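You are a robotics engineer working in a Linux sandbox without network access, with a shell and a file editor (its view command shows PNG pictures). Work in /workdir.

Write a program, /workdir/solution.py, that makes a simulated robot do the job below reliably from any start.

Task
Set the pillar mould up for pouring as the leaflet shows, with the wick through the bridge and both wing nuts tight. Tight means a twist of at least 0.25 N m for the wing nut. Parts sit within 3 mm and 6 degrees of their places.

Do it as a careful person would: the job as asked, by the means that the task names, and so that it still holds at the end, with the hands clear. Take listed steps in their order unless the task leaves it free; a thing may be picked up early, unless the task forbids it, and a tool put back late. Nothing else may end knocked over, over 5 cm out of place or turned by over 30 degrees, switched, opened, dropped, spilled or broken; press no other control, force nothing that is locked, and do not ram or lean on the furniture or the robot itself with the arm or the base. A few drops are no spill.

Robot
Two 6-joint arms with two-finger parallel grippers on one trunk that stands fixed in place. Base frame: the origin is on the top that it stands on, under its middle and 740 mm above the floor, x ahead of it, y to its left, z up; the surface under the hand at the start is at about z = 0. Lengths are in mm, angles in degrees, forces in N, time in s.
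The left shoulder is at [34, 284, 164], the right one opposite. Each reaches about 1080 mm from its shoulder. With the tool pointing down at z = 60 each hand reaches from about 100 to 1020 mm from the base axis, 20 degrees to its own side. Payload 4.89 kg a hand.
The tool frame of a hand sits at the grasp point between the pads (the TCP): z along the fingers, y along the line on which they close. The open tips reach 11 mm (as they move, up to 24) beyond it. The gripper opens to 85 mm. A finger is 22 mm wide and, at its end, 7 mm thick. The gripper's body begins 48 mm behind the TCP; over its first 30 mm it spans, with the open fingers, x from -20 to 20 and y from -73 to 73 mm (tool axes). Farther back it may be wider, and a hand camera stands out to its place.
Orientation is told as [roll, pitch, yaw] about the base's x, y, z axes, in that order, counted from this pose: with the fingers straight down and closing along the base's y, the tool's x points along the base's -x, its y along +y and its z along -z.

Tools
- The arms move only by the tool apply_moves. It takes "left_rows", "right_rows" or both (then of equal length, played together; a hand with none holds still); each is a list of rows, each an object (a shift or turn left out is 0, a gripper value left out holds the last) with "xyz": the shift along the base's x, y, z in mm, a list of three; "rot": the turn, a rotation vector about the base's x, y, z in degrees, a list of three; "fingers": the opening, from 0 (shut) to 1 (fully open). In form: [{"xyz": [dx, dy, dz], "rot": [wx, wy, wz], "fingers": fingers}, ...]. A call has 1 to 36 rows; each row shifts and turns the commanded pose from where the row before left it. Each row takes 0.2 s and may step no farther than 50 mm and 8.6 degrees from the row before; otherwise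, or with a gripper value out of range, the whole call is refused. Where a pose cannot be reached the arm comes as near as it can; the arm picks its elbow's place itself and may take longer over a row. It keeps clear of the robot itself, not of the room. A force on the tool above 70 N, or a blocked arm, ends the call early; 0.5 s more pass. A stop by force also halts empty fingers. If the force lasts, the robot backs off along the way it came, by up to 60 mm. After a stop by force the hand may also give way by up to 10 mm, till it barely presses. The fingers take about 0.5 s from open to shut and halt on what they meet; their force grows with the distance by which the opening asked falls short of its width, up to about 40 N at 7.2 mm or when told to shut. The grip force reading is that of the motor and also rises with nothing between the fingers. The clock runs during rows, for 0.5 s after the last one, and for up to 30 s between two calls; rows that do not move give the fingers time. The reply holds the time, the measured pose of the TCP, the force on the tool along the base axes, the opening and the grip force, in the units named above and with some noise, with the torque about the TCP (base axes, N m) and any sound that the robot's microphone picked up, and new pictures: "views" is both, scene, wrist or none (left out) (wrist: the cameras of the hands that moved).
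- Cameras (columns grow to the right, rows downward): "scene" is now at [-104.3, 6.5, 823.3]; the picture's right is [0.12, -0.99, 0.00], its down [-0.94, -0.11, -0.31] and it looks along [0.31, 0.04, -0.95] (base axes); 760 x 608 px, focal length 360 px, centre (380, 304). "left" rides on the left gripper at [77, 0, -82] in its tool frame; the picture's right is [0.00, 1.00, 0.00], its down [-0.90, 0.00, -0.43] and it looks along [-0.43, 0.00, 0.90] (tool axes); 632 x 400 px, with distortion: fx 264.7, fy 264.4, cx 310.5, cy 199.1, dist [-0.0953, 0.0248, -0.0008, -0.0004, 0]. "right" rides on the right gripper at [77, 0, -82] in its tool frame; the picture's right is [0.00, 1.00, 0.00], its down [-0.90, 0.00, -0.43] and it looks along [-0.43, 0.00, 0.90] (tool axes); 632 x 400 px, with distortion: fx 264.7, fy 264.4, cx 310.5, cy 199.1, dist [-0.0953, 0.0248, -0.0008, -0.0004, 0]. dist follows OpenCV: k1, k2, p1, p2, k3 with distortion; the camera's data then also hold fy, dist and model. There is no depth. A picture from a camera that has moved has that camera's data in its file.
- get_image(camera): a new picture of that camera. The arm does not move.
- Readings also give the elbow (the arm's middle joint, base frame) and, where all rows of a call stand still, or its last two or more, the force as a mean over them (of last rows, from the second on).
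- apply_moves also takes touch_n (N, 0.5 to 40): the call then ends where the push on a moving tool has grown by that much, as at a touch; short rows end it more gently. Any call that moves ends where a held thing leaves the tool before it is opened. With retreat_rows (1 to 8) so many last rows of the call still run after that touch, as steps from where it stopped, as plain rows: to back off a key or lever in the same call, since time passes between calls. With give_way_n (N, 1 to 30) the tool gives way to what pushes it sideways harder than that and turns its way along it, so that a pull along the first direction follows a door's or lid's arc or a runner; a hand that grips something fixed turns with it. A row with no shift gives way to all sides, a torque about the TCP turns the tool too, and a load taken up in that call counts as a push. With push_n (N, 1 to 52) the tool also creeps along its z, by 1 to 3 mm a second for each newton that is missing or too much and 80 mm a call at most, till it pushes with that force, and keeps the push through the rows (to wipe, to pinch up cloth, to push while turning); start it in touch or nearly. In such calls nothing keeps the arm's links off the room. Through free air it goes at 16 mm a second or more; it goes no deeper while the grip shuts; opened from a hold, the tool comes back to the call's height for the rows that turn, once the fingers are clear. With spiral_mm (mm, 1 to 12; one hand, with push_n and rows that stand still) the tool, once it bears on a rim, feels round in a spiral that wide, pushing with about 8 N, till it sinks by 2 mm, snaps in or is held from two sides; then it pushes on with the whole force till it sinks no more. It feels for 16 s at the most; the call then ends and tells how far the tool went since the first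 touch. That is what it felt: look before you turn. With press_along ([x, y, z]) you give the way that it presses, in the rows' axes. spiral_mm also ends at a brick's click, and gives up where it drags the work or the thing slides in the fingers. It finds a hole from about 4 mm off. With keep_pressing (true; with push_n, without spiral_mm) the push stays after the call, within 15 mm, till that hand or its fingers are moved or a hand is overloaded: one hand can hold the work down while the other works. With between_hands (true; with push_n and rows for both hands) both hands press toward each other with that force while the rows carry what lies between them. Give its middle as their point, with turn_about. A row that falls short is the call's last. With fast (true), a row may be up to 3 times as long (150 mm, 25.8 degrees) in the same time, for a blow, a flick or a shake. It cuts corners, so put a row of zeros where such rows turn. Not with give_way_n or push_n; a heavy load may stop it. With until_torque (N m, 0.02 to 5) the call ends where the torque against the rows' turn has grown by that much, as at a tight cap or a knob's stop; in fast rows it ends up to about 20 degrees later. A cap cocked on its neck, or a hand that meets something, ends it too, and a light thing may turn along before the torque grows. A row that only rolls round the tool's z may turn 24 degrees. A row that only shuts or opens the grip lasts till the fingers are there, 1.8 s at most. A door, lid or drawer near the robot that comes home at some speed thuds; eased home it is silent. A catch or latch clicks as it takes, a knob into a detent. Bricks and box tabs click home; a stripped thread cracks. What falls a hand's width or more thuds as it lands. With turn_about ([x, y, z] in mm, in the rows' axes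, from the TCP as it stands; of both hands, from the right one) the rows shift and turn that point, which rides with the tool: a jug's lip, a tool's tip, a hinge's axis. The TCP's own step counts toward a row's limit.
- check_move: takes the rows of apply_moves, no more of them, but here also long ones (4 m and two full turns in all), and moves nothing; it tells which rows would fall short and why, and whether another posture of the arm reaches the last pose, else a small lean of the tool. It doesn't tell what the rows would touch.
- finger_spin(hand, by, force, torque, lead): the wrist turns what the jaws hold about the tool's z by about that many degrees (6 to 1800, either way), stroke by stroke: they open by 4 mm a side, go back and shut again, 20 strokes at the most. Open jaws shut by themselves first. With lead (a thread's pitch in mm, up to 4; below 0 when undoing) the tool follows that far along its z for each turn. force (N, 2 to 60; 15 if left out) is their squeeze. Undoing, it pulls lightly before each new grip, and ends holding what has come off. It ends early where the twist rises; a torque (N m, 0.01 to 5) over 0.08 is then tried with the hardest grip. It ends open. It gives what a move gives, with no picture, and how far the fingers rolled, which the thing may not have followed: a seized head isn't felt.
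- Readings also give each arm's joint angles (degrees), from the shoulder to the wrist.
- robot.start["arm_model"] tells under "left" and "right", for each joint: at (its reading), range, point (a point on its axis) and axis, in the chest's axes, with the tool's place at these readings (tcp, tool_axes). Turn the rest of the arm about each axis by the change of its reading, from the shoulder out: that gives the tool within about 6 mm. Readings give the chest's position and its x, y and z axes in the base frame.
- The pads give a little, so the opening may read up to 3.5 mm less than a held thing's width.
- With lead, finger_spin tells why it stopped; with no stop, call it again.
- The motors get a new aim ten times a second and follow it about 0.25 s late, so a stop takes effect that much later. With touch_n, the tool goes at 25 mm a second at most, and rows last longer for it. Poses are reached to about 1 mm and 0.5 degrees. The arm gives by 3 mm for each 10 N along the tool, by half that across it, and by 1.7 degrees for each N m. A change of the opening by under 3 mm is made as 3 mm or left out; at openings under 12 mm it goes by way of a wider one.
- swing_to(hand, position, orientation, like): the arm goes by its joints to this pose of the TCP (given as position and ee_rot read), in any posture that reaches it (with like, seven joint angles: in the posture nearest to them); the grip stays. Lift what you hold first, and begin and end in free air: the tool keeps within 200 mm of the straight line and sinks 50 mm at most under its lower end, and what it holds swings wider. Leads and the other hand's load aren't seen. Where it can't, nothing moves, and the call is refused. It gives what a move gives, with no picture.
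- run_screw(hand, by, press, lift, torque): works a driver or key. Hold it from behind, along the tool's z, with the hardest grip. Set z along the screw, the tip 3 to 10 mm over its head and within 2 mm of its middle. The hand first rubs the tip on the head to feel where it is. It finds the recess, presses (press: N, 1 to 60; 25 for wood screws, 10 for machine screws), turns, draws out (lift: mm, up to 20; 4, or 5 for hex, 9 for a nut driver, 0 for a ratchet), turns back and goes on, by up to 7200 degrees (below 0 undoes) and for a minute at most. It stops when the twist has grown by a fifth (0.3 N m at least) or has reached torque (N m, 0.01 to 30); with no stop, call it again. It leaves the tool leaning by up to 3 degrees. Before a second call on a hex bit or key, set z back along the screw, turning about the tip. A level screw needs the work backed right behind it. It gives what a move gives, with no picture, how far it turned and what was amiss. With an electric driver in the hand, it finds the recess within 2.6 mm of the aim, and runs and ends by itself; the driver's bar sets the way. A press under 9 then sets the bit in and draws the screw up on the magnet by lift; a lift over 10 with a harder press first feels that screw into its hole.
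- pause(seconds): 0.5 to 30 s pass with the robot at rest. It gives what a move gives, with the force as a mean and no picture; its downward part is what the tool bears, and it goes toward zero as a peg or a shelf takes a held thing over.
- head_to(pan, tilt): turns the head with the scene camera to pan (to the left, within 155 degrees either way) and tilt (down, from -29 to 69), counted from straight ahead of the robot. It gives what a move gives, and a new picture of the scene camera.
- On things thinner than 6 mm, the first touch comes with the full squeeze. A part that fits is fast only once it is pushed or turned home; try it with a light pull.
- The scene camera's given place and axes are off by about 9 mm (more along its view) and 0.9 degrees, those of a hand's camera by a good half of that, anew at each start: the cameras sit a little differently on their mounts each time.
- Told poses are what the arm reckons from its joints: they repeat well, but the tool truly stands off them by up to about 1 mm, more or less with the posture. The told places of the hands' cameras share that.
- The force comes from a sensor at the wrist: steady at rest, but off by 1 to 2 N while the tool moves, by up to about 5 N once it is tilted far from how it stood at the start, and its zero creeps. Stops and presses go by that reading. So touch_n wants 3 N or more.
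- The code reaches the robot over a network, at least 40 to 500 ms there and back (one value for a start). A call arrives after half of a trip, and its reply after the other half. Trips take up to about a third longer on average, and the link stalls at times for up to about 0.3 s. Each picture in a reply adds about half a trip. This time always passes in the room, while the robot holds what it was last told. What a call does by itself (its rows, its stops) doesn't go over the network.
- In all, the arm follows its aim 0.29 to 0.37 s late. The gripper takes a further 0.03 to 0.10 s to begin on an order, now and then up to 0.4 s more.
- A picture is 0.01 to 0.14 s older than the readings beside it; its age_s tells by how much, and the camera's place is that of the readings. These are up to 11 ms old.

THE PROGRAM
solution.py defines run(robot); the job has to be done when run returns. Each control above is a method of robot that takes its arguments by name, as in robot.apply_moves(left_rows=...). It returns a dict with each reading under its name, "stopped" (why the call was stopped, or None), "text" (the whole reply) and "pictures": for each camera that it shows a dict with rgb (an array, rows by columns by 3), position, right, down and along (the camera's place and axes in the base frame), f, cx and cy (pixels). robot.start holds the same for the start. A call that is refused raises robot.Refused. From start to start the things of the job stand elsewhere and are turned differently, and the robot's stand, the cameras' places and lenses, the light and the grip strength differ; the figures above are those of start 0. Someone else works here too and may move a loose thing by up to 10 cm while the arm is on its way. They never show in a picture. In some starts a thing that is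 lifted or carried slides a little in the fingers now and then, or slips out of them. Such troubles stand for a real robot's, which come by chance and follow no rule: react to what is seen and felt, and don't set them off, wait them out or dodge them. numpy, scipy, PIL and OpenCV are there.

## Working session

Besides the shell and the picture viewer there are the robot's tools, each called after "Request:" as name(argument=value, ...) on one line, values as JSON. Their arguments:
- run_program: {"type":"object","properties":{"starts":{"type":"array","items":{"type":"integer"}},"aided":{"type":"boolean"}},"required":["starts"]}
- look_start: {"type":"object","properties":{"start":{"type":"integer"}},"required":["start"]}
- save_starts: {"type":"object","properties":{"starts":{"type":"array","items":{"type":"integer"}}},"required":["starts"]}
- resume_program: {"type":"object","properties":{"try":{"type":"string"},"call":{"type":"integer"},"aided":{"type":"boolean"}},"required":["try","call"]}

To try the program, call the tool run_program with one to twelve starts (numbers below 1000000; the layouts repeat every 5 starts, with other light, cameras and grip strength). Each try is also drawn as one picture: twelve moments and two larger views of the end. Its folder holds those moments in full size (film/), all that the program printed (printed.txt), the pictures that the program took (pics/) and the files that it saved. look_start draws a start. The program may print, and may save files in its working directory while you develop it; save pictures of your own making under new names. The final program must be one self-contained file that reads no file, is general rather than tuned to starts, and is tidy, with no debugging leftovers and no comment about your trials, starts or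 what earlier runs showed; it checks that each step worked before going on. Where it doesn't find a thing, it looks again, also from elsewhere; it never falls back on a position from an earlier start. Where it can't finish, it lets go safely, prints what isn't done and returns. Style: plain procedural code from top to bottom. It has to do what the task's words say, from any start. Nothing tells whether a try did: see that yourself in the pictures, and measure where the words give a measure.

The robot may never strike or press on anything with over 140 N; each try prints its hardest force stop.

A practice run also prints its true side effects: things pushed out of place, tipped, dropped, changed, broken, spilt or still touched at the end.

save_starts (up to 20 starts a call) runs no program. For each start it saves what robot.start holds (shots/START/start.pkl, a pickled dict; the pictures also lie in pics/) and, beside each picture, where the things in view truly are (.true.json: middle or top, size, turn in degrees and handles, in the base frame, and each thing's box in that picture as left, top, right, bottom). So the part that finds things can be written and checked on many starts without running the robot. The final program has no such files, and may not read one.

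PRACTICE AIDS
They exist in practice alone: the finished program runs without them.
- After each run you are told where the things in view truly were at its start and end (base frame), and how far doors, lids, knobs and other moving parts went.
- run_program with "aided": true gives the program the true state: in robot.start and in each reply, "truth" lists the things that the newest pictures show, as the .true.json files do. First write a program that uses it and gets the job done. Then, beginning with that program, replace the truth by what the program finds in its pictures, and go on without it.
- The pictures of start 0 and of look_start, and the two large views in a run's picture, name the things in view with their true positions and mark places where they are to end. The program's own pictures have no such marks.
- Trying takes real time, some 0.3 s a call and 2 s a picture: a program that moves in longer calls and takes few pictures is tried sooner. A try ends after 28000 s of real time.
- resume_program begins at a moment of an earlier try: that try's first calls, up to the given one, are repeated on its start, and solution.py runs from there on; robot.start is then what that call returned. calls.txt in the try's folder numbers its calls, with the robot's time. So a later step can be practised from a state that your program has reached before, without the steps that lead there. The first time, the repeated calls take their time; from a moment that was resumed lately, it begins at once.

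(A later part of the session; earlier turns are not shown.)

View /workdir/tmp/m.png

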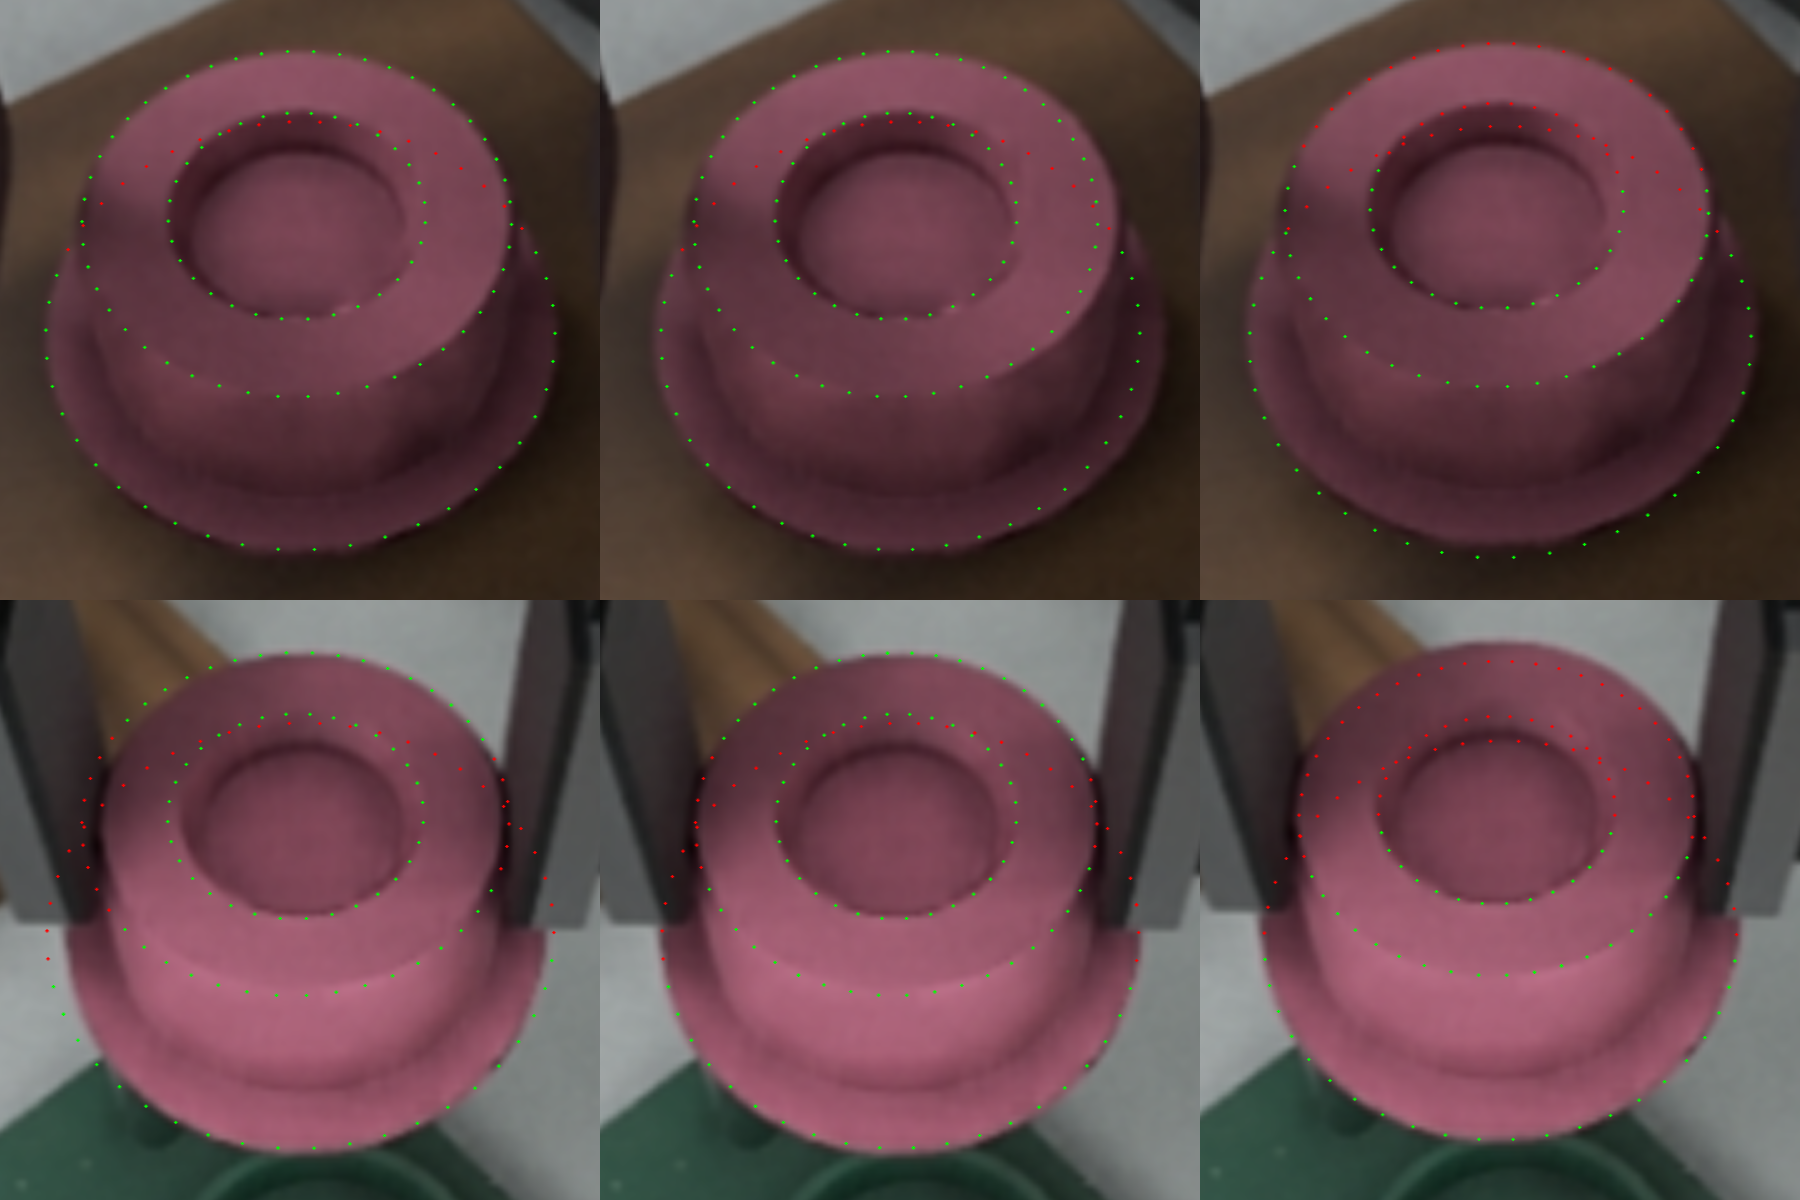

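```bash
cd /workdir; ls; ls dev; wc dev/p1.py dev/p2.py dev/tail.py; cat dev/p1.py
```

```text
__pycache__
dev
pics
runs
shots
solution.py
start0
tmp
a1.py
a2.py
a3.py
a4.py
a5.py
a6.py
a7.py
a8.py
a9.py
ba.py
base.py
big.py
crop.py
d2.py
data.py
eyes.pkl
geo.py
lib0.py
mk.sh
mont.py
p1.py
p2.py
t1.py
t10.py
t2.py
t3.py
t4.py
t5.py
t6.py
t7.py
t8.py
t9.py
tail.py
v1.py
  349  2312 17134 dev/p1.py
  445  2384 19049 dev/p2.py
   45   411  3103 dev/tail.py
  839  5107 39286 total
"""Sets the pillar mould up for pouring: seal, wick, two shells, band, collar, bridge, two wing nuts.

A pose is a 4 x 4 matrix in the base frame (mm, degrees). A part's frame sits at the middle of its foot.
A hand's frame sits at the TCP and lies like the base frame while the fingers point down and close along y.
"""
import cv2
import numpy as np
from scipy.optimize import least_squares
from scipy.spatial.transform import Rotation

SIDE = {'left': 1, 'right': -1}
state = {}


# ---------------------------------------------------------------- frames

def frame(place=(0, 0, 0), turn=(0, 0, 0)):
    pose = np.eye(4)
    pose[:3, :3] = Rotation.from_rotvec(turn, degrees=True).as_matrix()
    pose[:3, 3] = place
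    return pose


def spot(x, y, z, yaw=0.0):
    return frame((x, y, z), (0, 0, yaw))


def inv(pose):
    return np.linalg.inv(pose)


def carry(pose, points):
    return points @ pose[:3, :3].T + pose[:3, 3]


def heading(pose):
    return np.degrees(np.arctan2(-pose[0, 1], pose[1, 1]))


def rotvec(pose):
    return Rotation.from_matrix(pose[:3, :3]).as_rotvec(degrees=True)


def apart(a, b):
    return np.linalg.norm(a[:2, 3] - b[:2, 3])


def wrap(angle, span=360):
    return (angle + span / 2) % span - span / 2


# ---------------------------------------------------------------- shapes
# An edge point is a row: place, tangent, normal of the wall beside it, and when it shows as an edge.

TOP, FOOT, RIM, FLANK = range(4)


def arc(radius, z, mode, wall=1, x=0, span=(0, 360), n=48):
    a = np.radians(span[0] + (np.arange(n) + 0.5) / n * (span[1] - span[0]))
    c, s, o = np.cos(a), np.sin(a), np.zeros(n)
    return np.c_[x + radius * c, radius * s, o + z, -s, c, o, wall * c, wall * s, o, o + mode]


def straight(start, end, normal, mode, n):
    d = np.subtract(end, start)
    return np.array([[*(start + d * (i + 0.5) / n), *(d / np.linalg.norm(d)), *normal, mode] for i in range(n)])


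def oblong(a, b, z, corner, mode):
    return np.vstack([straight((corner - a, s * b, z), (a - corner, s * b, z), (0, s, 0), mode, 30) for s in (1, -1)]
                     + [straight((s * a, corner - b, z), (s * a, b - corner, z), (s, 0, 0), mode, 30 * b // a + 2)
                        for s in (1, -1)])


def drum(radius, low, high, x=0, span=(0, 360)):
    return np.vstack([arc(radius, z, TOP, 1, x, span, 16)[:, :3] for z in (low, high)])


def brick(xs, ys, zs):
    return np.array([(x, y, z) for x in xs for y in ys for z in zs], float)


def shape(edges, paint, colour, bulk, hides=(), yaws=(0,), floors=(12, 0), leeway=(0.13, 0.18, 0.8), enough=0.5):
    """paint: points that show the colour; bulk: convex lumps that make up the part; hides: those that hide its edges."""
    return {'edges': np.vstack(edges), 'paint': paint[:, :3], 'colour': colour, 'bulk': list(bulk),
            'hides': list(hides), 'yaws': yaws, 'floors': floors, 'leeway': leeway, 'enough': enough}


POST_X = 56
HALF = (-88, 88)
POSTS = [drum(r, low, high, x) for x in (POST_X, -POST_X) for r, low, high in ((7.5, 12, 121), (4, 121, 142))]
SHAPES = {
    'stand': shape([oblong(78, 46, 12, 10, TOP), arc(29.4, 24.5, RIM, -1)]
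                   + [arc(r, z, RIM, 1, x, n=n) for x in (POST_X, -POST_X) for r, z, n in ((7.5, 121, 24), (3, 142, 12))],
                   brick((-66, -40, 40, 66), (-38, -22, 22, 38), [12]), (-0.24, -0.12, -0.55),
                   POSTS + [brick((-78, 0, 78), (-46, 46), (0, 12))], POSTS, range(-180, 0, 4), [0]),
    'seal': shape([arc(20.5, 20.6, RIM), arc(12.3, 20.6, RIM, -1, n=32), arc(27.4, 2.5, RIM)],
                  arc(16.5, 20.6, RIM, n=12), (0.52, 0.19, -0.2),
                  [drum(21.5, 3, 21), drum(27.3, 0, 3)], [drum(20.7, 3, 21)]),
    'wick': shape([arc(10, 0.5, RIM, n=24)]
                  + [straight((1.5 * c, 1.5 * s, 20), (1.5 * c, 1.5 * s, 105), (c, s, 0), FLANK, 14)
                     for c, s in arc(1, 0, RIM, n=12)[:, :2]],
                  np.vstack([arc(6, 0.5, RIM, n=8)[:, :3], brick([0], [0], (40, 60, 80, 100))]), (0.02, -0.02, -0.1),
                  [drum(10, 0, 2), drum(1.5, 2, 107)]),
    'shell': shape([arc(21.9, 89.6, RIM, -1, span=HALF, n=28), arc(25, 88.5, RIM, span=HALF, n=28),
                    arc(27.3, 43.5, FOOT, span=HALF, n=24)]
                   + [straight((0, s * 25, 48), (0, s * 25, 88), (0, s, 0), FOOT, 10) for s in (1, -1)]
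                   + [straight((0, s * 22.4, 89), (0, s * 24.6, 89), (-1, 0, 0), RIM, 2) for s in (1, -1)],
                   arc(23.4, 89.6, RIM, span=HALF, n=16), (0.03, 0.0, -0.15),
                   [drum(25, 44, 90, span=(-96, 96)), drum(27.3, 0, 44, span=(-96, 96))], yaws=range(-180, 180, 10)),
    'band': shape([arc(29, 15.6, TOP), arc(29.1, 0, FOOT), arc(25.4, 14.8, TOP, -1), arc(25.3, 1.2, FOOT, -1)],
                  arc(27.2, 15.6, RIM, n=24), (0.5, -0.55, -0.35), [drum(29, 0, 16)], leeway=(0.15, 0.22, 1.0), enough=0.45),
    'collar': shape([arc(29, 21.5, TOP), arc(29.1, 0, FOOT), arc(26.2, 21.5, TOP, -1), arc(21.9, 8, FOOT, -1)],
                    arc(27.2, 21.5, RIM, n=24), (-0.32, 0.36, -0.35), [drum(29, 0, 22)], leeway=(0.2, 0.2, 1.0)),
    'bridge': shape([oblong(70, 9, 7.4, 4, TOP), oblong(70, 9, 0, 4, FOOT), arc(2.4, 7.8, RIM, -1, n=8)]
                    + [arc(4.6, 7.8, RIM, -1, x, n=12) for x in (POST_X, -POST_X)],
                    brick((-65, -45, -25, -10, 10, 25, 45, 65), (-4, 4), [7.4]), (0.0, 0.03, -0.85),
                    [brick(range(-70, 71, 14), (-9, 9), (0, 8))], yaws=range(-180, 0, 4), floors=(20, 12, 0),
                    leeway=(0.13, 0.18, 0.45), enough=0.55),
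    'nut': shape([arc(r, z, mode, wall, span=(a + 25, a + 155), n=10) for a in (0, 180)
                  for r, z, mode, wall in ((7.8, 11, TOP, 1), (7.9, 0, FOOT, 1), (4.3, 11, RIM, -1))]
                 + [straight((s * a[0], t * 1.9, a[1]), (s * b[0], t * 1.9, b[1]), (0, t, 0), RIM, 4)
                    for s in (1, -1) for t in (1, -1) for a, b in (((8.5, 12.5), (10, 18.5)), ((10.5, 19.5), (16, 20)))],
                 np.vstack([arc(6, 11, RIM, n=8)[:, :3], brick((-15, -13, -11, 11, 13, 15), [0], [20])]), (0.2, -0.68, -0.3),
                 [drum(8, 0, 11), brick((-18.5, 18.5), (-2, 2), (8, 21))], yaws=range(-180, 0, 10),
                 leeway=(0.15, 0.27, 1.2), enough=0.33),
}


def bulk(kind, pose):
    return [carry(pose, lump) for lump in SHAPES[kind]['bulk']]


def tip_reach(opening):
    return np.interp(opening, [0, 17, 43, 58, 85], [23.7, 24.1, 21.9, 19.0, 10.8])


def finger_lumps(opening):
    y, tip = opening / 2, -tip_reach(opening)
    lumps = [brick((-38, 20), (-45, 45), (58, 80))]
    for s in (1, -1):
        lumps += [brick((-11, 11), (s * y, s * (y + 8)), (tip, tip + 38)),
                  np.vstack([brick((-9, 9), (s * (y + 7), s * (y + 14)), [tip + 4]),
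                             brick((-15, 15), (s * y, s * (y + 20)), [tip + 38])]),
                  np.vstack([brick((-20, 20), (s * (y - 2), s * (y + 32)), [tip + 38]),
                             brick((-20, 20), (s * 2, s * 76), [70])])]
    return lumps


# ---------------------------------------------------------------- pictures

def make_view(picture, hand, pose, opening):
    lens = np.array([[picture['f'], 0, picture['cx']], [0, picture['fy'], picture['cy']], [0, 0, 1]])
    rgb = cv2.undistort(np.asarray(picture['rgb'], np.float32), lens, np.array(picture['dist'], float))
    axes = Rotation.from_matrix(np.array([picture['right'], picture['down'], picture['along']]).T)
    return {'rgb': cv2.GaussianBlur(rgb, (0, 0), 0.6), 'lens': lens, 'hand': hand, 'pose': pose, 'opening': opening,
            'told': frame(picture['position'], axes.as_rotvec(degrees=True))}


def camera(view):
    return view['told'] @ state['eye'][view['hand']]


def project(view, points, seat=None):
    q = carry(inv(camera(view) if seat is None else seat), points)
    return q[:, :2] / np.maximum(q[:, 2:], 1) * view['lens'].diagonal()[:2] + view['lens'][:2, 2]


def sample(image, pixels):
    pixels = np.float32(pixels)
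    return cv2.remap(image, pixels[..., 0], pixels[..., 1], cv2.INTER_LINEAR)


def hue(rgb):
    """Red and blue against green, and brightness, all as logarithms."""
    c = np.log(rgb + 8)
    return np.stack([c[..., 0] - c[..., 1], c[..., 2] - c[..., 1], c.mean(axis=-1)], axis=-1)


def white_of(view):
    colours = hue(view['rgb'][::4, ::4]).reshape(-1, 3)
    pale = (colours[:, 2] > np.median(colours[:, 2])) & (np.hypot(colours[:, 0], colours[:, 1]) < 0.25)
    return np.median(colours[pale], axis=0) if pale.any() else np.array([0, 0, 5.0])


def likeness(kind, rgb, hand):
    off = (hue(rgb) - state['white'][hand] - SHAPES[kind]['colour']) / SHAPES[kind]['leeway']
    return np.exp(-0.5 * np.sum(off ** 2, axis=-1))


def skyline(view, lumps):
    """For each pixel, the height of the tallest thing in the way there."""
    tops = np.full(view['rgb'].shape[:2], 1e4, np.float32)
    tops[3:-3, 3:-3] = -1e4
    lumps = [(lump[:, 2].max(), lump) for lump in lumps]
    lumps += [(1e4, carry(view['pose'], lump)) for lump in finger_lumps(view['opening'])]
    for top, lump in sorted(lumps, key=lambda pair: pair[0]):
        hull = cv2.convexHull(np.int32(np.clip(project(view, lump), -3000, 3000).round()))
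        cv2.polylines(cv2.fillConvexPoly(tops, hull, float(top)), [hull], True, float(top), 3)
    return tops


def unhidden(view, tops, points):
    at = np.clip(np.int32(project(view, points) + 0.5), 0, np.array(tops.shape[::-1]) - 1)
    return tops[at[:, 1], at[:, 0]] < points[:, 2] + 2


def showing(edges, toward):
    along = np.sum(edges[:, 6:9] * toward, axis=1)
    facing, mode = along / np.linalg.norm(toward, axis=1), edges[:, 9]
    return ((mode == RIM) | (mode == TOP) & (facing < 0) | (mode == FOOT) & (facing > 0.03)
            | (mode == FLANK) & (abs(along) < 0.26 * np.linalg.norm(toward[:, :2], axis=1)))


def find_edges(view, pixels, normals, reach):
    """The picture's edge points within reach of the pixels, along the normals, and whether each is a clear one."""
    steps = np.arange(-reach - 1.5, reach + 1.6, 0.25)
    profile = sample(view['rgb'], pixels[:, None] + steps[:, None] * normals[:, None])
    slope = cv2.GaussianBlur(np.linalg.norm(profile[:, 6:] - profile[:, :-6], axis=2), (9, 1), 1.5)
    steps, middle = steps[4:-4], slope[:, 1:-1]
    peaks = np.where((middle >= slope[:, :-2]) & (middle > slope[:, 2:]), middle, 0)
    row, i = np.arange(len(pixels)), np.argmax(np.sqrt(peaks) * np.exp(-0.5 * (steps / reach) ** 2), axis=1)
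    before, peak, after = slope[row, i], peaks[row, i], slope[row, i + 2]
    shift = np.clip(0.5 * (before - after) / np.minimum(before - 2 * peak + after, -1e-6), -1, 1)
    found = pixels + (steps[i] + 0.25 * shift)[:, None] * normals
    side = normals[:, ::-1] * (1, -1)
    ends = sample(view['rgb'], np.stack([found + side, found - side], axis=1))
    return found, peak > np.maximum(5, 1.5 * np.linalg.norm(ends[:, 0] - ends[:, 1], axis=1))


def fit(kind, guess, views, spread, others=(), pivot=None, reaches=(5, 3, 2, 1.5), eye_spread=(0,) * 6, rows=slice(None)):
    """Shifts and turns the guess about the pivot, by about spread, till the shape's edges lie on those of the views.

    With eye_spread the camera's seat on the hand is fitted too. Gives the pose and a merit from 0 to 1:
    the share of the edges that were found, times how well the colour matches.
    """
    model, hand = SHAPES[kind], views[0]['hand']
    edges, eye = model['edges'][rows], state['eye'][hand]
    pivot = frame(guess[:3, 3]) if pivot is None else pivot
    scale = np.r_[spread, eye_spread].astype(float)

    def unpack(x):
        d = scale.copy()
        d[scale > 0] *= x
        return pivot @ frame(d[:3], d[3:6]) @ inv(pivot) @ guess, eye @ frame(d[6:9], d[9:])

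    def misses(x):
        pose, seat = unpack(x)
        return np.concatenate([np.sum((project(view, carry(pose, points), view['told'] @ seat) - found) * normals, axis=1)
                               for view, points, found, normals in marks])

    def cost(x):
        r = misses(x) / (0.25 * reach)
        return np.r_[np.sign(r) * np.sqrt(np.log1p(r * r)), x]

    x = np.zeros(np.count_nonzero(scale))
    pose = guess
    for reach in reaches:
        marks, colours, total = [], [], 0
        for view in views:
            tops = skyline(view, [carry(pose, lump) for lump in model['hides']] + list(others))
            seen = showing(edges, (inv(pose) @ camera(view))[:3, 3] - edges[:, :3])
            seen = edges[seen & unhidden(view, tops, carry(pose, edges[:, :3]))]
            paint = carry(pose, model['paint'])
            paint = paint[unhidden(view, tops, paint)]
            if len(paint):
                colours += list(likeness(kind, sample(view['rgb'], project(view, paint)[None])[0], hand))
            if len(seen):
                pixels = project(view, carry(pose, seen[:, :3]))
                along = project(view, carry(pose, seen[:, :3] + 0.2 * seen[:, 3:6])) - pixels
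                normals = along[:, ::-1] * (1, -1) / (np.linalg.norm(along, axis=1, keepdims=True) + 1e-9)
                found, clear = find_edges(view, pixels, normals, reach)
                marks.append((view, seen[clear, :3], found[clear], normals[clear]))
                total += len(seen)
        if sum(len(mark[1]) for mark in marks) < 8:
            return guess, 0.0
        x = least_squares(cost, x, max_nfev=20).x
        pose, state['eye'][hand] = unpack(x)
    state['dbg'] = (np.sum(abs(misses(x)) < 0.8) / total, np.mean(colours) if colours else -1, total)
    return pose, np.sum(abs(misses(x)) < 0.8) / total * (np.sqrt(np.mean(colours)) if colours else 0.5)


CELL = 1.5
MARGIN = 60


def plan_view(kind, views, corner, size, z):
    """The views laid onto the level z: the direction of their edges (doubled, as cosine and sine) and the colour's match."""
    sums = np.zeros((4, size[1], size[0]), np.float32)
    for view in views:
        grid = np.array([[CELL, 0, corner[0]], [0, CELL, corner[1]], [0, 0, z], [0, 0, 1]])
        layers = np.dstack([view['rgb'], np.float32(skyline(view, []) < 0)])
        flat = cv2.warpPerspective(layers, view['lens'] @ inv(camera(view))[:3] @ grid, size,
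                                   flags=cv2.INTER_LINEAR | cv2.WARP_INVERSE_MAP)
        log = np.log(flat[..., :3] + 20)
        gx, gy = (cv2.Sobel(log, -1, *order, scale=1 / 8) for order in ((1, 0), (0, 1)))
        xx, yy, xy = (cv2.GaussianBlur(np.sum(a * b, axis=2), (0, 0), 0.6) for a, b in ((gx, gx), (gy, gy), (gx, gy)))
        strength = xx + yy + 0.002
        valid = cv2.erode(np.float32(flat[..., 3] > 0.99), np.ones((3, 3)))
        sums += valid * np.array([(xx - yy) / strength, 2 * xy / strength, likeness(kind, flat[..., :3], view['hand']), valid])
    return sums[:3] / np.maximum(sums[3], 1)


def candidates(kind, views, low, high, floor):
    """The likeliest poses of a part that stands on this floor with its middle between the corners low and high."""
    model = SHAPES[kind]
    edges = model['edges'][(abs(model['edges'][:, 5]) < 0.7) & (model['edges'][:, 9] != FOOT)]
    edges = edges[::1 + len(edges) // 64]
    nx, ny = np.int32(np.subtract(high, low) / CELL)
    corner, size = np.subtract(low, MARGIN * CELL), (nx + 2 * MARGIN, ny + 2 * MARGIN)
    maps = {}

    def under(point):
        level = round(point[2] / 3)
        if level not in maps:
            maps[level] = plan_view(kind, views, corner, size, floor + 3 * level)
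        i, j = np.int32(np.round(point[:2] / CELL)) + MARGIN
        return maps[level][:, j:j + ny, i:i + nx]

    best, yaws = np.zeros((2, ny, nx), np.float32)
    for yaw in model['yaws']:
        turned = spot(0, 0, 0, yaw)
        angles = np.float32(2 * (np.arctan2(edges[:, 4], edges[:, 3]) + np.radians(yaw + 90)))
        layers = [under(point) for point in carry(turned, edges[:, :3])]
        score = sum(np.cos(a) * layer[0] + np.sin(a) * layer[1] for a, layer in zip(angles, layers)) / len(edges)
        score *= sum(under(point)[2] for point in carry(turned, model['paint'])) / len(model['paint'])
        yaws[score > best] = yaw
        best = np.maximum(best, score)
    poses = []
    while best.max() > 0.08 and len(poses) < 4:
        j, i = np.unravel_index(np.argmax(best), best.shape)
        poses.append(spot(low[0] + CELL * i, low[1] + CELL * j, floor, yaws[j, i]))
        cv2.circle(best, (int(i), int(j)), 12, 0, -1)
    return poses


def level_spread(kind, shift, rise=0):
    return shift, shift, rise, 0, 0, 2 * shift * (len(SHAPES[kind]['yaws']) > 1)


def find(kind, views, low, high, others=()):
    """The upright parts of a kind that the views show between the corners low and high, the clearest first."""
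    fits = [fit(kind, guess, views, level_spread(kind, 4), others, reaches=(4, 2.5, 1.5))
            for floor in SHAPES[kind]['floors'] for guess in candidates(kind, views, low, high, floor)]
    found = []
    for pose, merit in sorted(fits, key=lambda pair: -pair[1]):
        if merit > SHAPES[kind]['enough'] and all(apart(pose, other) > 25 for other in found):
            found.append(pose)
    return found
```

```bash
cd /workdir; cat dev/p2.py; cat dev/tail.py; cat dev/mk.sh
```

```text
# ---------------------------------------------------------------- moving

CAMERA_AT = np.array([-77.0, 0.0, 81.8])
STILL = {'xyz': [0, 0, 0]}
TRAVEL_Z = 280
READY = (280, 100, 400, 0)
WAY_TO_PARK = ((260, 286, 520, 0), (180, 249, 520, 0), (97, 244, 520, 0), (4, 249, 520, -45), (-74, 300, 520, -90))


def reading(name):
    return np.array(state['reply'][state['hand'] + '_' + name], float)


def hand_pose():
    turn = Rotation.from_euler('xyz', reading('ee_rot'), degrees=True).as_rotvec(degrees=True)
    return frame(reading('position') - state['bias'].get(state['hand'], 0), turn)


def own(x, y, z, yaw):
    """An upright hand pose, with y and yaw counted toward the working arm's own side."""
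    side = SIDE[state['hand']]
    return spot(x, side * y, z, side * yaw)


def wrist_middle():
    return -57 * SIDE[state['hand']]


def wrist_turn(pose):
    """How far the wrist has to roll from the middle of its range for this pose."""
    return wrap(heading(pose) - wrist_middle())


def raised(pose, by):
    return spot(0, 0, by) @ pose


def at_height(pose, z):
    return raised(pose, z - pose[2, 3])


def by_air(start, end):
    """The corners of a way from start to end that passes over everything."""
    if apart(start, end) < 15 and abs(wrist_turn(end) - wrist_turn(start)) < 10:
        return [end]
    return [at_height(start, max(start[2, 3], TRAVEL_Z)), at_height(end, max(end[2, 3], TRAVEL_Z)), end]


def rows_through(poses, step=45, swing=8):
    rows = []
    for start, end in zip([hand_pose(), *poses], poses):
        shift, roll = end[:3, 3] - start[:3, 3], wrist_turn(end) - wrist_turn(start)
        lean = rotvec(spot(0, 0, 0, -roll) @ end @ inv(start))
        n = 1 + int(max(np.linalg.norm(shift) / step, np.hypot(roll, np.linalg.norm(lean)) / swing))
        turns = [spot(0, 0, 0, roll * t) @ frame(turn=lean * t) for t in np.linspace(0, 1, n + 1)]
        rows += [{'xyz': (shift / n).tolist(), 'rot': rotvec(b @ inv(a)).tolist()} for a, b in zip(turns, turns[1:])]
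        rows.append(STILL)
    return rows


def reachable(*poses):
    rows = rows_through(poses, 1000, 90)
    return 'every row is in reach' in state['robot'].check_move(**{state['hand'] + '_rows': rows})['text']


def play(rows, views='none', **options):
    """Runs the rows, and tells whether they ran to their end."""
    for i in range(0, len(rows), 36):
        state['reply'] = state['robot'].apply_moves(**{state['hand'] + '_rows': rows[i:i + 36]}, **options,
                                                    views=views if i + 36 >= len(rows) else 'none')
        if state['reply']['stopped']:
            return False
    return True


def go(*poses, opening=None, step=45, **options):
    rows = rows_through(poses, step)
    if opening is not None:
        rows[0] = dict(rows[0], fingers=opening / 85)
    if not play(rows + [STILL] * ('views' in options), **options):
        raise RuntimeError('the arm was stopped on its way: ' + state['reply']['stopped'])
    if np.linalg.norm((hand_pose() - poses[-1])[:3, 3]) > 5:
        raise RuntimeError('the arm fell short')


def look(*poses, **options):
    go(*poses, views='wrist', **options)
    return make_view(state['reply']['pictures'][state['hand']], state['hand'], hand_pose(), reading('gripper_width'))


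def settle(pose):
    for _ in range(4):
        miss = inv(pose) @ hand_pose()
        if np.linalg.norm(miss[:3, 3]) > 0.3 or np.linalg.norm(rotvec(miss)) > 0.25:
            go(pose, step=10)


def grip(opening):
    play([{'fingers': opening / 85}, STILL, STILL])


def sink(z, push):
    """Goes gently down to the height z, or till it has met the push."""
    depth = round(hand_pose()[2, 3] - z)
    play([{'xyz': [0, 0, -1]}] * depth, touch_n=push)


def rise():
    start = hand_pose()
    go(at_height(start, max(start[2, 3], TRAVEL_Z)), step=25)


def change_hands():
    rise()
    go(own(*READY), *(own(*corner) for corner in WAY_TO_PARK), opening=85)
    state['hand'] = 'left' if state['hand'] == 'right' else 'right'
    go(*(own(*corner) for corner in WAY_TO_PARK[::-1]), own(*READY))


def clearance(pose, opening, lumps):
    """The least gap between the lumps and a hand that comes straight down to this pose."""
    points = carry(inv(pose), np.vstack(lumps))
    hand = finger_lumps(opening) + [brick((-102, 54), (-30, 30), [80])]
    return min(np.c_[lump.min(axis=0) - points, (points - lump.max(axis=0))[:, :2]].max(axis=1).min() for lump in hand)


# ---------------------------------------------------------------- finding the stand and the parts

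STAND_AREA = (40, -200), (340, 200)
OVERVIEWS = ((230, 0, 290, 0), (250, -50, 330, 20), (200, 50, 290, -25))
AROUND_STAND = ((20, 0, 200, 0), (20, 40, 190, 50), (10, -70, 200, 0), (30, -50, 240, -45), (0, -10, 190, -90))
SURVEYS = ((150, -230, 290, -90), (240, -270, 290, -70), (90, -200, 300, -110), (230, -40, 300, -15))


def mounted_bulk():
    return [lump for kind, seat in state['mounted'] for lump in bulk(kind, state['stand'] @ seat)]


def note_stand(pose):
    """Keeps the stand's pose; its two ends look alike, so each keeps the name that it had."""
    before = state.get('stand', pose)
    state['stand'] = pose @ spot(0, 0, 0, 180 * (abs(wrap(heading(pose) - heading(before))) > 90))


def calibrate():
    """Finds the stand, and from several views of it how this hand's camera really sits."""
    hand = state['hand']
    for overview in OVERVIEWS:
        state['eye'][hand] = np.eye(4)
        view = look(*by_air(hand_pose(), own(*overview)), opening=85)
        state['white'][hand] = white_of(view)
        for guess in candidates('stand', [view], *STAND_AREA, 0)[:1]:
            note_stand(guess)
            poses = [frame(guess[:3, 3]) @ own(*offset) for offset in AROUND_STAND]
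            views = [look(pose) for pose in poses if reachable(pose)]
            if len(views) < 4:
                continue
            for rows, reaches in ((slice(98), (14, 8, 4)), (slice(None), (4, 3, 2, 1.5))):
                state['stand'], merit = fit('stand', state['stand'], views, level_spread('stand', 10), mounted_bulk(),
                                            reaches=reaches, eye_spread=(5, 5, 8, 1, 1, 1), rows=rows)
            if merit > 0.65:
                state['calibrated'].add(hand)
                return
    raise RuntimeError('the stand was not found')


def follow_stand(view, others=()):
    """Brings the stand's pose up to date from a view. Tells whether the stand is still about where it was."""
    before = state['stand']
    pose, merit = fit('stand', before, [view], level_spread('stand', 2), mounted_bulk() + list(others), reaches=(4, 2.5, 1.5))
    if merit < 0.45:
        for overview in OVERVIEWS:
            view = look(*by_air(hand_pose(), own(*overview)))
            for pose in find('stand', [view], *STAND_AREA)[:1]:
                note_stand(pose)
                return False
        raise RuntimeError('the stand was not found')
    state['stand'] = pose
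    return apart(pose, before) < 5


def survey(wanted, looks):
    """Looks over the side across from the working arm for a loose part. Gives its pose, and the other things' bulk."""
    side = SIDE[state['hand']]
    low, high = (-40, min(90 * side, -430 * side)), (340, max(90 * side, -430 * side))
    for pose in SURVEYS[:looks]:
        view = look(*by_air(hand_pose(), own(*pose)), opening=85)
        lumps = bulk('stand', state['stand']) + mounted_bulk()
        kinds = {kind for kind, _ in STEPS[len(state['mounted']):]}
        loose = [(kind, part) for kind in sorted(kinds) for part in find(kind, [view], low, high, lumps)]
        for kind, part in sorted(loose, key=lambda pair: apart(pair[1], state['stand'])):
            if kind == wanted:
                return view, part, lumps + [lump for other, at in loose if at is not part for lump in bulk(other, at)]
    return None


def seek(kind):
    """Finds a loose part with the hand that can reach it."""
    for turn, looks in enumerate((2, 4, 4)):
        if turn:
            change_hands()
        if state['hand'] not in state['calibrated']:
            calibrate()
        found = survey(kind, looks)
        if found:
            return found
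    raise RuntimeError('it was not found standing anywhere')


# ---------------------------------------------------------------- the job

STEPS = [('seal', spot(0, 0, 14)), ('wick', spot(0, 0, 31)), ('shell', spot(0, 0, 17, 90)), ('shell', spot(0, 0, 17, -90)),
         ('band', spot(0, 0, 61)), ('collar', spot(0, 0, 99)), ('bridge', spot(0, 0, 121)),
         ('nut', spot(POST_X, 0, 136)), ('nut', spot(-POST_X, 0, 136))]
ROUND = range(0, 360, 15)
# grasp: the TCP in the part's frame, at one of the yaws; open, shut, free: the openings to come in, hold and let go;
# entry: the height of the part's foot where it can first touch; pushes: the forces that it may be lowered with.
HOLDS = {
    'seal': dict(grasp=(0, 0, 36), yaws=ROUND, open=58, shut=38, free=58, entry=24.5, pushes=(4, 4)),
    'wick': dict(grasp=(0, 0, 117), yaws=ROUND, open=30, shut=0, free=20, entry=35, pushes=(4,)),
    'shell': dict(grasp=(22, 0, 106), yaws=(90, -90), open=24, shut=0, free=9.5, entry=35, pushes=(4, 4)),
    'band': dict(grasp=(0, 0, 28), yaws=ROUND, open=74, shut=52, free=74, entry=107, pushes=(4, 8)),
    'collar': dict(grasp=(0, 0, 26), yaws=ROUND, open=74, shut=52, free=74, entry=107, pushes=(4, 8)),
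    'bridge': dict(grasp=(0, 0, 25.5), yaws=(0, 180), open=40, shut=0, free=40, entry=142, pushes=(4, 8, 12)),
    'nut': dict(grasp=(0, 0, 26.5), yaws=(0, 180), open=36, shut=0, free=46, entry=142, pushes=(4, 8, 12)),
}
HOVER_Z = 155
LOWEST_OVER_WICK = 92.5


def stroke_start():
    return wrist_middle() + 120


def seats_for(kind, seat, held):
    """The ways that the held part may sit on its seat with the hand clear of the posts, the easiest for the wrist first."""
    if kind in ('shell', 'bridge'):
        yaws = (0, 180) if kind == 'bridge' else (0,)
    else:
        hand_yaws = {'seal': (42, 138, -42, -138), 'wick': (42, 138, -42, -138), 'band': (0, 180), 'collar': (0, 180),
                     'nut': [stroke_start() - heading(state['stand'])]}[kind]
        yaws = [yaw - heading(inv(held)) for yaw in hand_yaws]
    return sorted((seat @ spot(0, 0, 0, yaw) for yaw in yaws), key=lambda s: abs(wrist_turn(state['stand'] @ s @ inv(held))))


def plan(kind, part, seat, lumps):
    """Chooses a grasp that is clear of the lumps and in reach, both at the part and at its seat."""
    hold, options = HOLDS[kind], []
    for yaw in hold['yaws']:
        for lean in (0, 5, -5, 10, -10):
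            grasp = spot(*hold['grasp'], yaw) @ frame(turn=(0, lean, 0))
            gap = clearance(part @ grasp, hold['open'], lumps)
            awkward = abs(wrap(heading(part @ grasp) + 90 * SIDE[state['hand']]))
            if gap > -3:
                options.append((awkward + 12 * abs(lean) + 10 * max(0, 15 - gap), grasp))
    for _, grasp in sorted(options, key=lambda pair: pair[0])[:30]:
        for way in seats_for(kind, seat, inv(grasp))[:2]:
            if reachable(*by_air(hand_pose(), part @ grasp), *by_air(part @ grasp, state['stand'] @ way @ grasp)):
                return grasp, way
    raise RuntimeError('there is no clear way to take it')


def refit(kind, part, views, lumps, limit):
    pose, merit = fit(kind, part, views, level_spread(kind, 2), lumps, reaches=(4, 2.5, 1.5))
    if merit < 0.75 * SHAPES[kind]['enough'] or apart(pose, part) > limit:
        raise RuntimeError('it is not where it was seen')
    return pose


def holding(kind):
    return HOLDS[kind]['shut'] + 1.2 < reading('gripper_width') < HOLDS[kind]['open'] - 8


def pick(kind, seat):
    """Takes a loose part up. Gives its pose in the hand and the way that it is to sit on its seat."""
    hold = HOLDS[kind]
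    first, part, lumps = seek(kind)
    grasp, way = plan(kind, part, seat, lumps)
    above = at_height(part @ grasp, max(175, (part @ grasp)[2, 3] + 90))
    far = look(*by_air(hand_pose(), above @ spot(25, 30, 0)), opening=hold['open'])
    found = find(kind, [first, far], part[:2, 3] - 25, part[:2, 3] + 25)
    if not found:
        raise RuntimeError('it is not where it was seen')
    if kind != 'shell':
        found[0] = found[0] @ spot(0, 0, 0, wrap(heading(part) - heading(found[0]), 180) - wrap(heading(part) - heading(found[0])))
    part = found[0]
    near = look(at_height(part @ grasp, above[2, 3]), raised(part @ grasp, 35))
    floors = [fit(kind, at_height(part, z), [first, far, near], level_spread(kind, 4)) for z in SHAPES[kind]['floors']]
    part = refit(kind, max(floors, key=lambda pair: pair[1])[0], [near], (), 4)
    go(raised(part @ grasp, 35))
    part = refit(kind, part, [look(part @ grasp, step=5, touch_n=8)], (), 3)
    settle(part @ grasp)
    state['taken'] = kind, hand_pose()
    grip(hold['shut'])
    if not holding(kind):
        raise RuntimeError('the fingers closed on nothing')
    held = inv(hand_pose()) @ part
    held[1, 3] = inv(grasp)[1, 3]
    go(raised(hand_pose(), 30), step=15)
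    return held, way


def follow_held(kind, held, view):
    """The held part's pose in the hand as the view shows it: it may have slid."""
    if not holding(kind):
        raise RuntimeError('it slipped out of the fingers')
    squash = np.diag([1, 0.94 if kind == 'seal' else 1, 1, 1])
    squash = inv(frame(turn=rotvec(held))) @ squash @ frame(turn=rotvec(held))
    pivot = view['pose'] @ spot(*held[:2, 3], -15)
    twist = {'nut': 10, 'shell': 2, 'bridge': 0.5}.get(kind, 0)
    still, merit = fit(kind, view['pose'] @ held @ squash, [view], (1, 0.3, 0, 0, 0, twist), pivot=pivot, reaches=(2, 1.5))
    slid, better = fit(kind, view['pose'] @ held @ squash, [view], (4, 0.3, 4, 0, 6, twist), pivot=pivot, reaches=(10, 6, 3, 2, 1.5))
    if better > merit + 0.12:
        still, merit = slid, better
    return inv(view['pose']) @ still @ inv(squash) if merit > SHAPES[kind]['enough'] else held


def lower_onto(kind, seat, held):
    """From just over its seat, lowers the held part by touch. Tells whether it went home."""
    goal = state['stand'] @ seat @ inv(held)
    if kind == 'shell':
        sink(goal[2, 3] + 13, 4)
        if hand_pose()[2, 3] > goal[2, 3] + 15:
            return False
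        go(at_height(state['stand'] @ seat @ spot(-0.3, 0, 0) @ inv(held), hand_pose()[2, 3]), step=1)
    lowest = max(goal[2, 3] - 4, LOWEST_OVER_WICK if kind == 'band' else 0)
    for push in HOLDS[kind]['pushes']:
        sink(lowest, push)
        if hand_pose()[2, 3] < max(goal[2, 3] + 2.5, lowest + 1):
            return True
    return False


def put(kind, seat, held):
    """Sets the held part on its seat and opens the fingers."""
    aside = seat @ spot(3 * (kind == 'shell'), 0, 0)
    for _ in range(5):
        for z in (HOVER_Z, HOLDS[kind]['entry'] + 6):
            view = look(*by_air(hand_pose(), at_height(state['stand'] @ aside, z) @ inv(held)), step=45 if z == HOVER_Z else 25)
            held = follow_held(kind, held, view)
            if not follow_stand(view, bulk(kind, view['pose'] @ held)):
                break
        else:
            settle(at_height(state['stand'] @ aside, z) @ inv(held))
            if lower_onto(kind, seat, held):
                grip(HOLDS[kind]['free'])
                state['taken'] = None
                return
            go(raised(hand_pose(), 10), step=5)
    raise RuntimeError('it would not go onto its seat')


def seated(kind, seat):
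    """Draws the hand back and looks whether the part sits on its seat."""
    go(raised(hand_pose(), 15), step=5)
    view = look(at_height(hand_pose(), max(200, hand_pose()[2, 3] + 20)), step=25)
    place = state['stand'] @ seat
    follow_stand(view, bulk(kind, place))
    place = state['stand'] @ seat
    lumps = mounted_bulk() + bulk('stand', state['stand'])[:4]
    pose, merit = fit(kind, place, [view], level_spread(kind, 1.5, 1.5), lumps, reaches=(4, 2.5, 1.5))
    return merit > 0.5 * SHAPES[kind]['enough'] and np.linalg.norm((pose - place)[:3, 3]) < 3


def roll(angle, stride, lead=0.0):
    n = 1 + int(abs(angle) / stride)
    return [{'xyz': [0, 0, lead * angle / n / 360], 'rot': [0, 0, angle / n]}] * n


def tighten(seat):
    """With the open fingers round a nut on its stud, runs it down by half turns and tightens it."""
    post = (state['stand'] @ seat)[:2, 3]
    for stroke in range(16):
        z = max(seat[2, 3] + HOLDS['nut']['grasp'][2] - 0.625 * stroke, 157)
        if stroke:
            play([{'fingers': HOLDS['nut']['free'] / 85}] + roll(120 - wrist_turn(hand_pose()), 23))
        go(spot(*post, z, stroke_start()))
        idle = reading('torque')[2]
        press = {'xyz': [0, 0, -1 if stroke == 0 else 0]}
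        if not play([{'fingers': 0}, press] + roll(-180, 15.1, 1.25 * (z > 157)), until_torque=0.2):
            break
    else:
        raise RuntimeError('the nut does not bind')
    pressed = False
    while wrist_turn(hand_pose()) > -165:
        play(roll(-4, 2.1))
        twist = reading('torque')[2] - idle
        if twist > 0.2 and not pressed:
            pressed = play([{'xyz': [0, 0, -1]}] * 4)
        if twist > 0.62:
            break
    play(roll(6, 3.1) + [{'xyz': [0, 0, 4 * pressed]}])
    grip(HOLDS['nut']['free'])
    if twist <= 0.62 or stroke < 7:
        raise RuntimeError('the nut did not come tight')


def let_go():
    """Puts whatever the hand holds back where it was taken from, and draws the hand up."""
    if state['taken'] and holding(state['taken'][0]):
        kind, pose = state['taken']
        rise()
        go(*by_air(hand_pose(), raised(pose, 20)))
        sink(pose[2, 3] - 4, 4)
        grip(HOLDS[kind]['open'])
    state['taken'] = None
    rise()


def mount(kind, seat):
    held, way = pick(kind, seat)
    put(kind, way, held)
    if kind == 'nut':
        tighten(seat)
        way = at_height(seat, 129) @ spot(0, 0, 0, heading(hand_pose()) - heading(state['stand']))
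    if not seated(kind, way):
        raise RuntimeError('it does not sit on its seat')
    state['mounted'].append((kind, way))


def run(robot):
    state.update(robot=robot, reply=robot.start, bias={}, eye={}, white={}, calibrated=set(), mounted=[], taken=None)
    for state['hand'] in ('right', 'left'):
        told = robot.start['pictures'][state['hand']]['position']
        state['bias'][state['hand']] = carry(hand_pose(), CAMERA_AT) - told
        go(at_height(hand_pose(), 400))
    go(*(own(*corner) for corner in WAY_TO_PARK))
    state['hand'] = 'right'
    go(own(*READY))
    for kind, seat in STEPS:
        for attempt in range(4):
            try:
                mount(kind, seat)
                break
            except (RuntimeError, robot.Refused) as trouble:
                print(f'{kind}: {trouble}')
                let_go()
        else:
            print('Not done:', ', '.join(kind for kind, _ in STEPS[len(state['mounted']):]))
            return
    rise()
    go(own(*READY), opening=85)
    print('The mould is set up and both wing nuts are tight.')


# ======== development hooks
import pickle as _pk, sys as _sys
np.set_printoptions(precision=1, suppress=True, linewidth=200)
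_FULL = {'stand': 'mould stand', 'seal': 'pink mould seal', 'wick': 'long wick', 'shell': 'mould shell', 'band': 'orange clamp', 'collar': 'blue pouring', 'bridge': 'wick bridge', 'nut': 'wing nut'}
_D = {'n': 0, 'truth': None, 'log': open('log.txt', 'w'), 'kind': 'stand'}
def _log(*a): print(*a, file=_D['log'], flush=True)
def _true(kind, near):
    out = []
    for t in _D['truth'] or []:
        if _FULL[kind] in t['name']:
            a = t['yaw']; p = np.array(t['centre'][:2] + [t['foot_top_z'][0]])
            if kind == 'shell': a += 90; p = p - 13.65 * np.array([np.cos(np.radians(a)), np.sin(np.radians(a)), 0])
            out.append((spot(*p, a), t['tilt']))
    return min(out, key=lambda o: apart(o[0], near)) if out else None
_look, _fit, _play, _mount, _held, _plan = look, fit, play, mount, follow_held, plan
def look(*a, **k):
    v = _look(*a, **k); r = state['reply']; tag = _sys._getframe(1).f_code.co_name.strip('<>'); _D['truth'] = r.get('truth')
    name = '%03d_%s_%s' % (_D['n'], _D['kind'], tag); _D['n'] += 1
    _pk.dump({'pic': r['pictures'][state['hand']], 'pose': v['pose'], 'truth': r.get('truth'), 'w': float(v['opening']), 'h': state['hand'],
              'state': {k: state.get(k) for k in ('eye', 'white', 'stand', 'mounted', 'bias')}}, open(name + '.pkl', 'wb'))
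    _log('LOOK', name, 't', r['t'], v['pose'][:3, 3], 'yaw %.0f' % heading(v['pose']), 'w', v['opening'])
    return v
def fit(kind, guess, *a, **k):
    M, q = _fit(kind, guess, *a, **k); who = _sys._getframe(1).f_code.co_name
    if 'find' not in (who, _sys._getframe(2).f_code.co_name) or q > 0.35:
        t = _true(kind, M); d = inv(guess) @ M
        _log('   fit', who, kind, 'q %.2f' % q, M[:3, 3], 'moved', d[:3, 3], rotvec(d), '' if t is None else 'err %s yaw %.0f tilt %s' % ((M - t[0])[:3, 3], wrap(heading(M) - heading(t[0]), 180), t[1]))
    return M, q
def play(rows, **k):
    ok = _play(rows, **k); r = state['reply']; who = _sys._getframe(1).f_code.co_name
    if who != 'go' or not ok or r.get('sound'): _log('  ', who, len(rows), 'ok' if ok else r['stopped'][:70], hand_pose()[:3, 3], 'yaw %.0f' % heading(hand_pose()), 'F', reading('wrist_force'), 'Tz %.2f' % reading('torque')[2], 'w', reading('gripper_width'), r.get('sound') or '')
    return ok
def follow_held(kind, held, view):
    X = _held(kind, held, view); t = _true(kind, view['pose'] @ X)
    _log('   HELD', kind, X[:3, 3], rotvec(X), '' if t is None else 'true %s yaw %.0f tilt %s' % ((inv(view['pose']) @ t[0])[:3, 3], wrap(heading(t[0]) - heading(view['pose'])), t[1]))
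    return X
def plan(kind, part, *a):
    g, w = _plan(kind, part, *a); _log('   PLAN', kind, 'yaw %.0f' % heading(part @ g), 'lean', rotvec(spot(0, 0, 0, -heading(g)) @ g), 'gap %.0f' % clearance(part @ g, HOLDS[kind]['open'], a[1]))
    return g, w
def mount(kind, seat):
    _D['kind'] = kind; _log('=====', kind)
    try: _mount(kind, seat)
    except Exception as e: _log('TROUBLE', kind, repr(e)); raise
cd /workdir/dev
if [ "$1" = clean ]; then cat p1.py p2.py | grep -v "state\['dbg'\]" > ../solution.py; else cat p1.py p2.py tail.py > ../solution.py; fi
python -m py_compile ../solution.py && echo built
```

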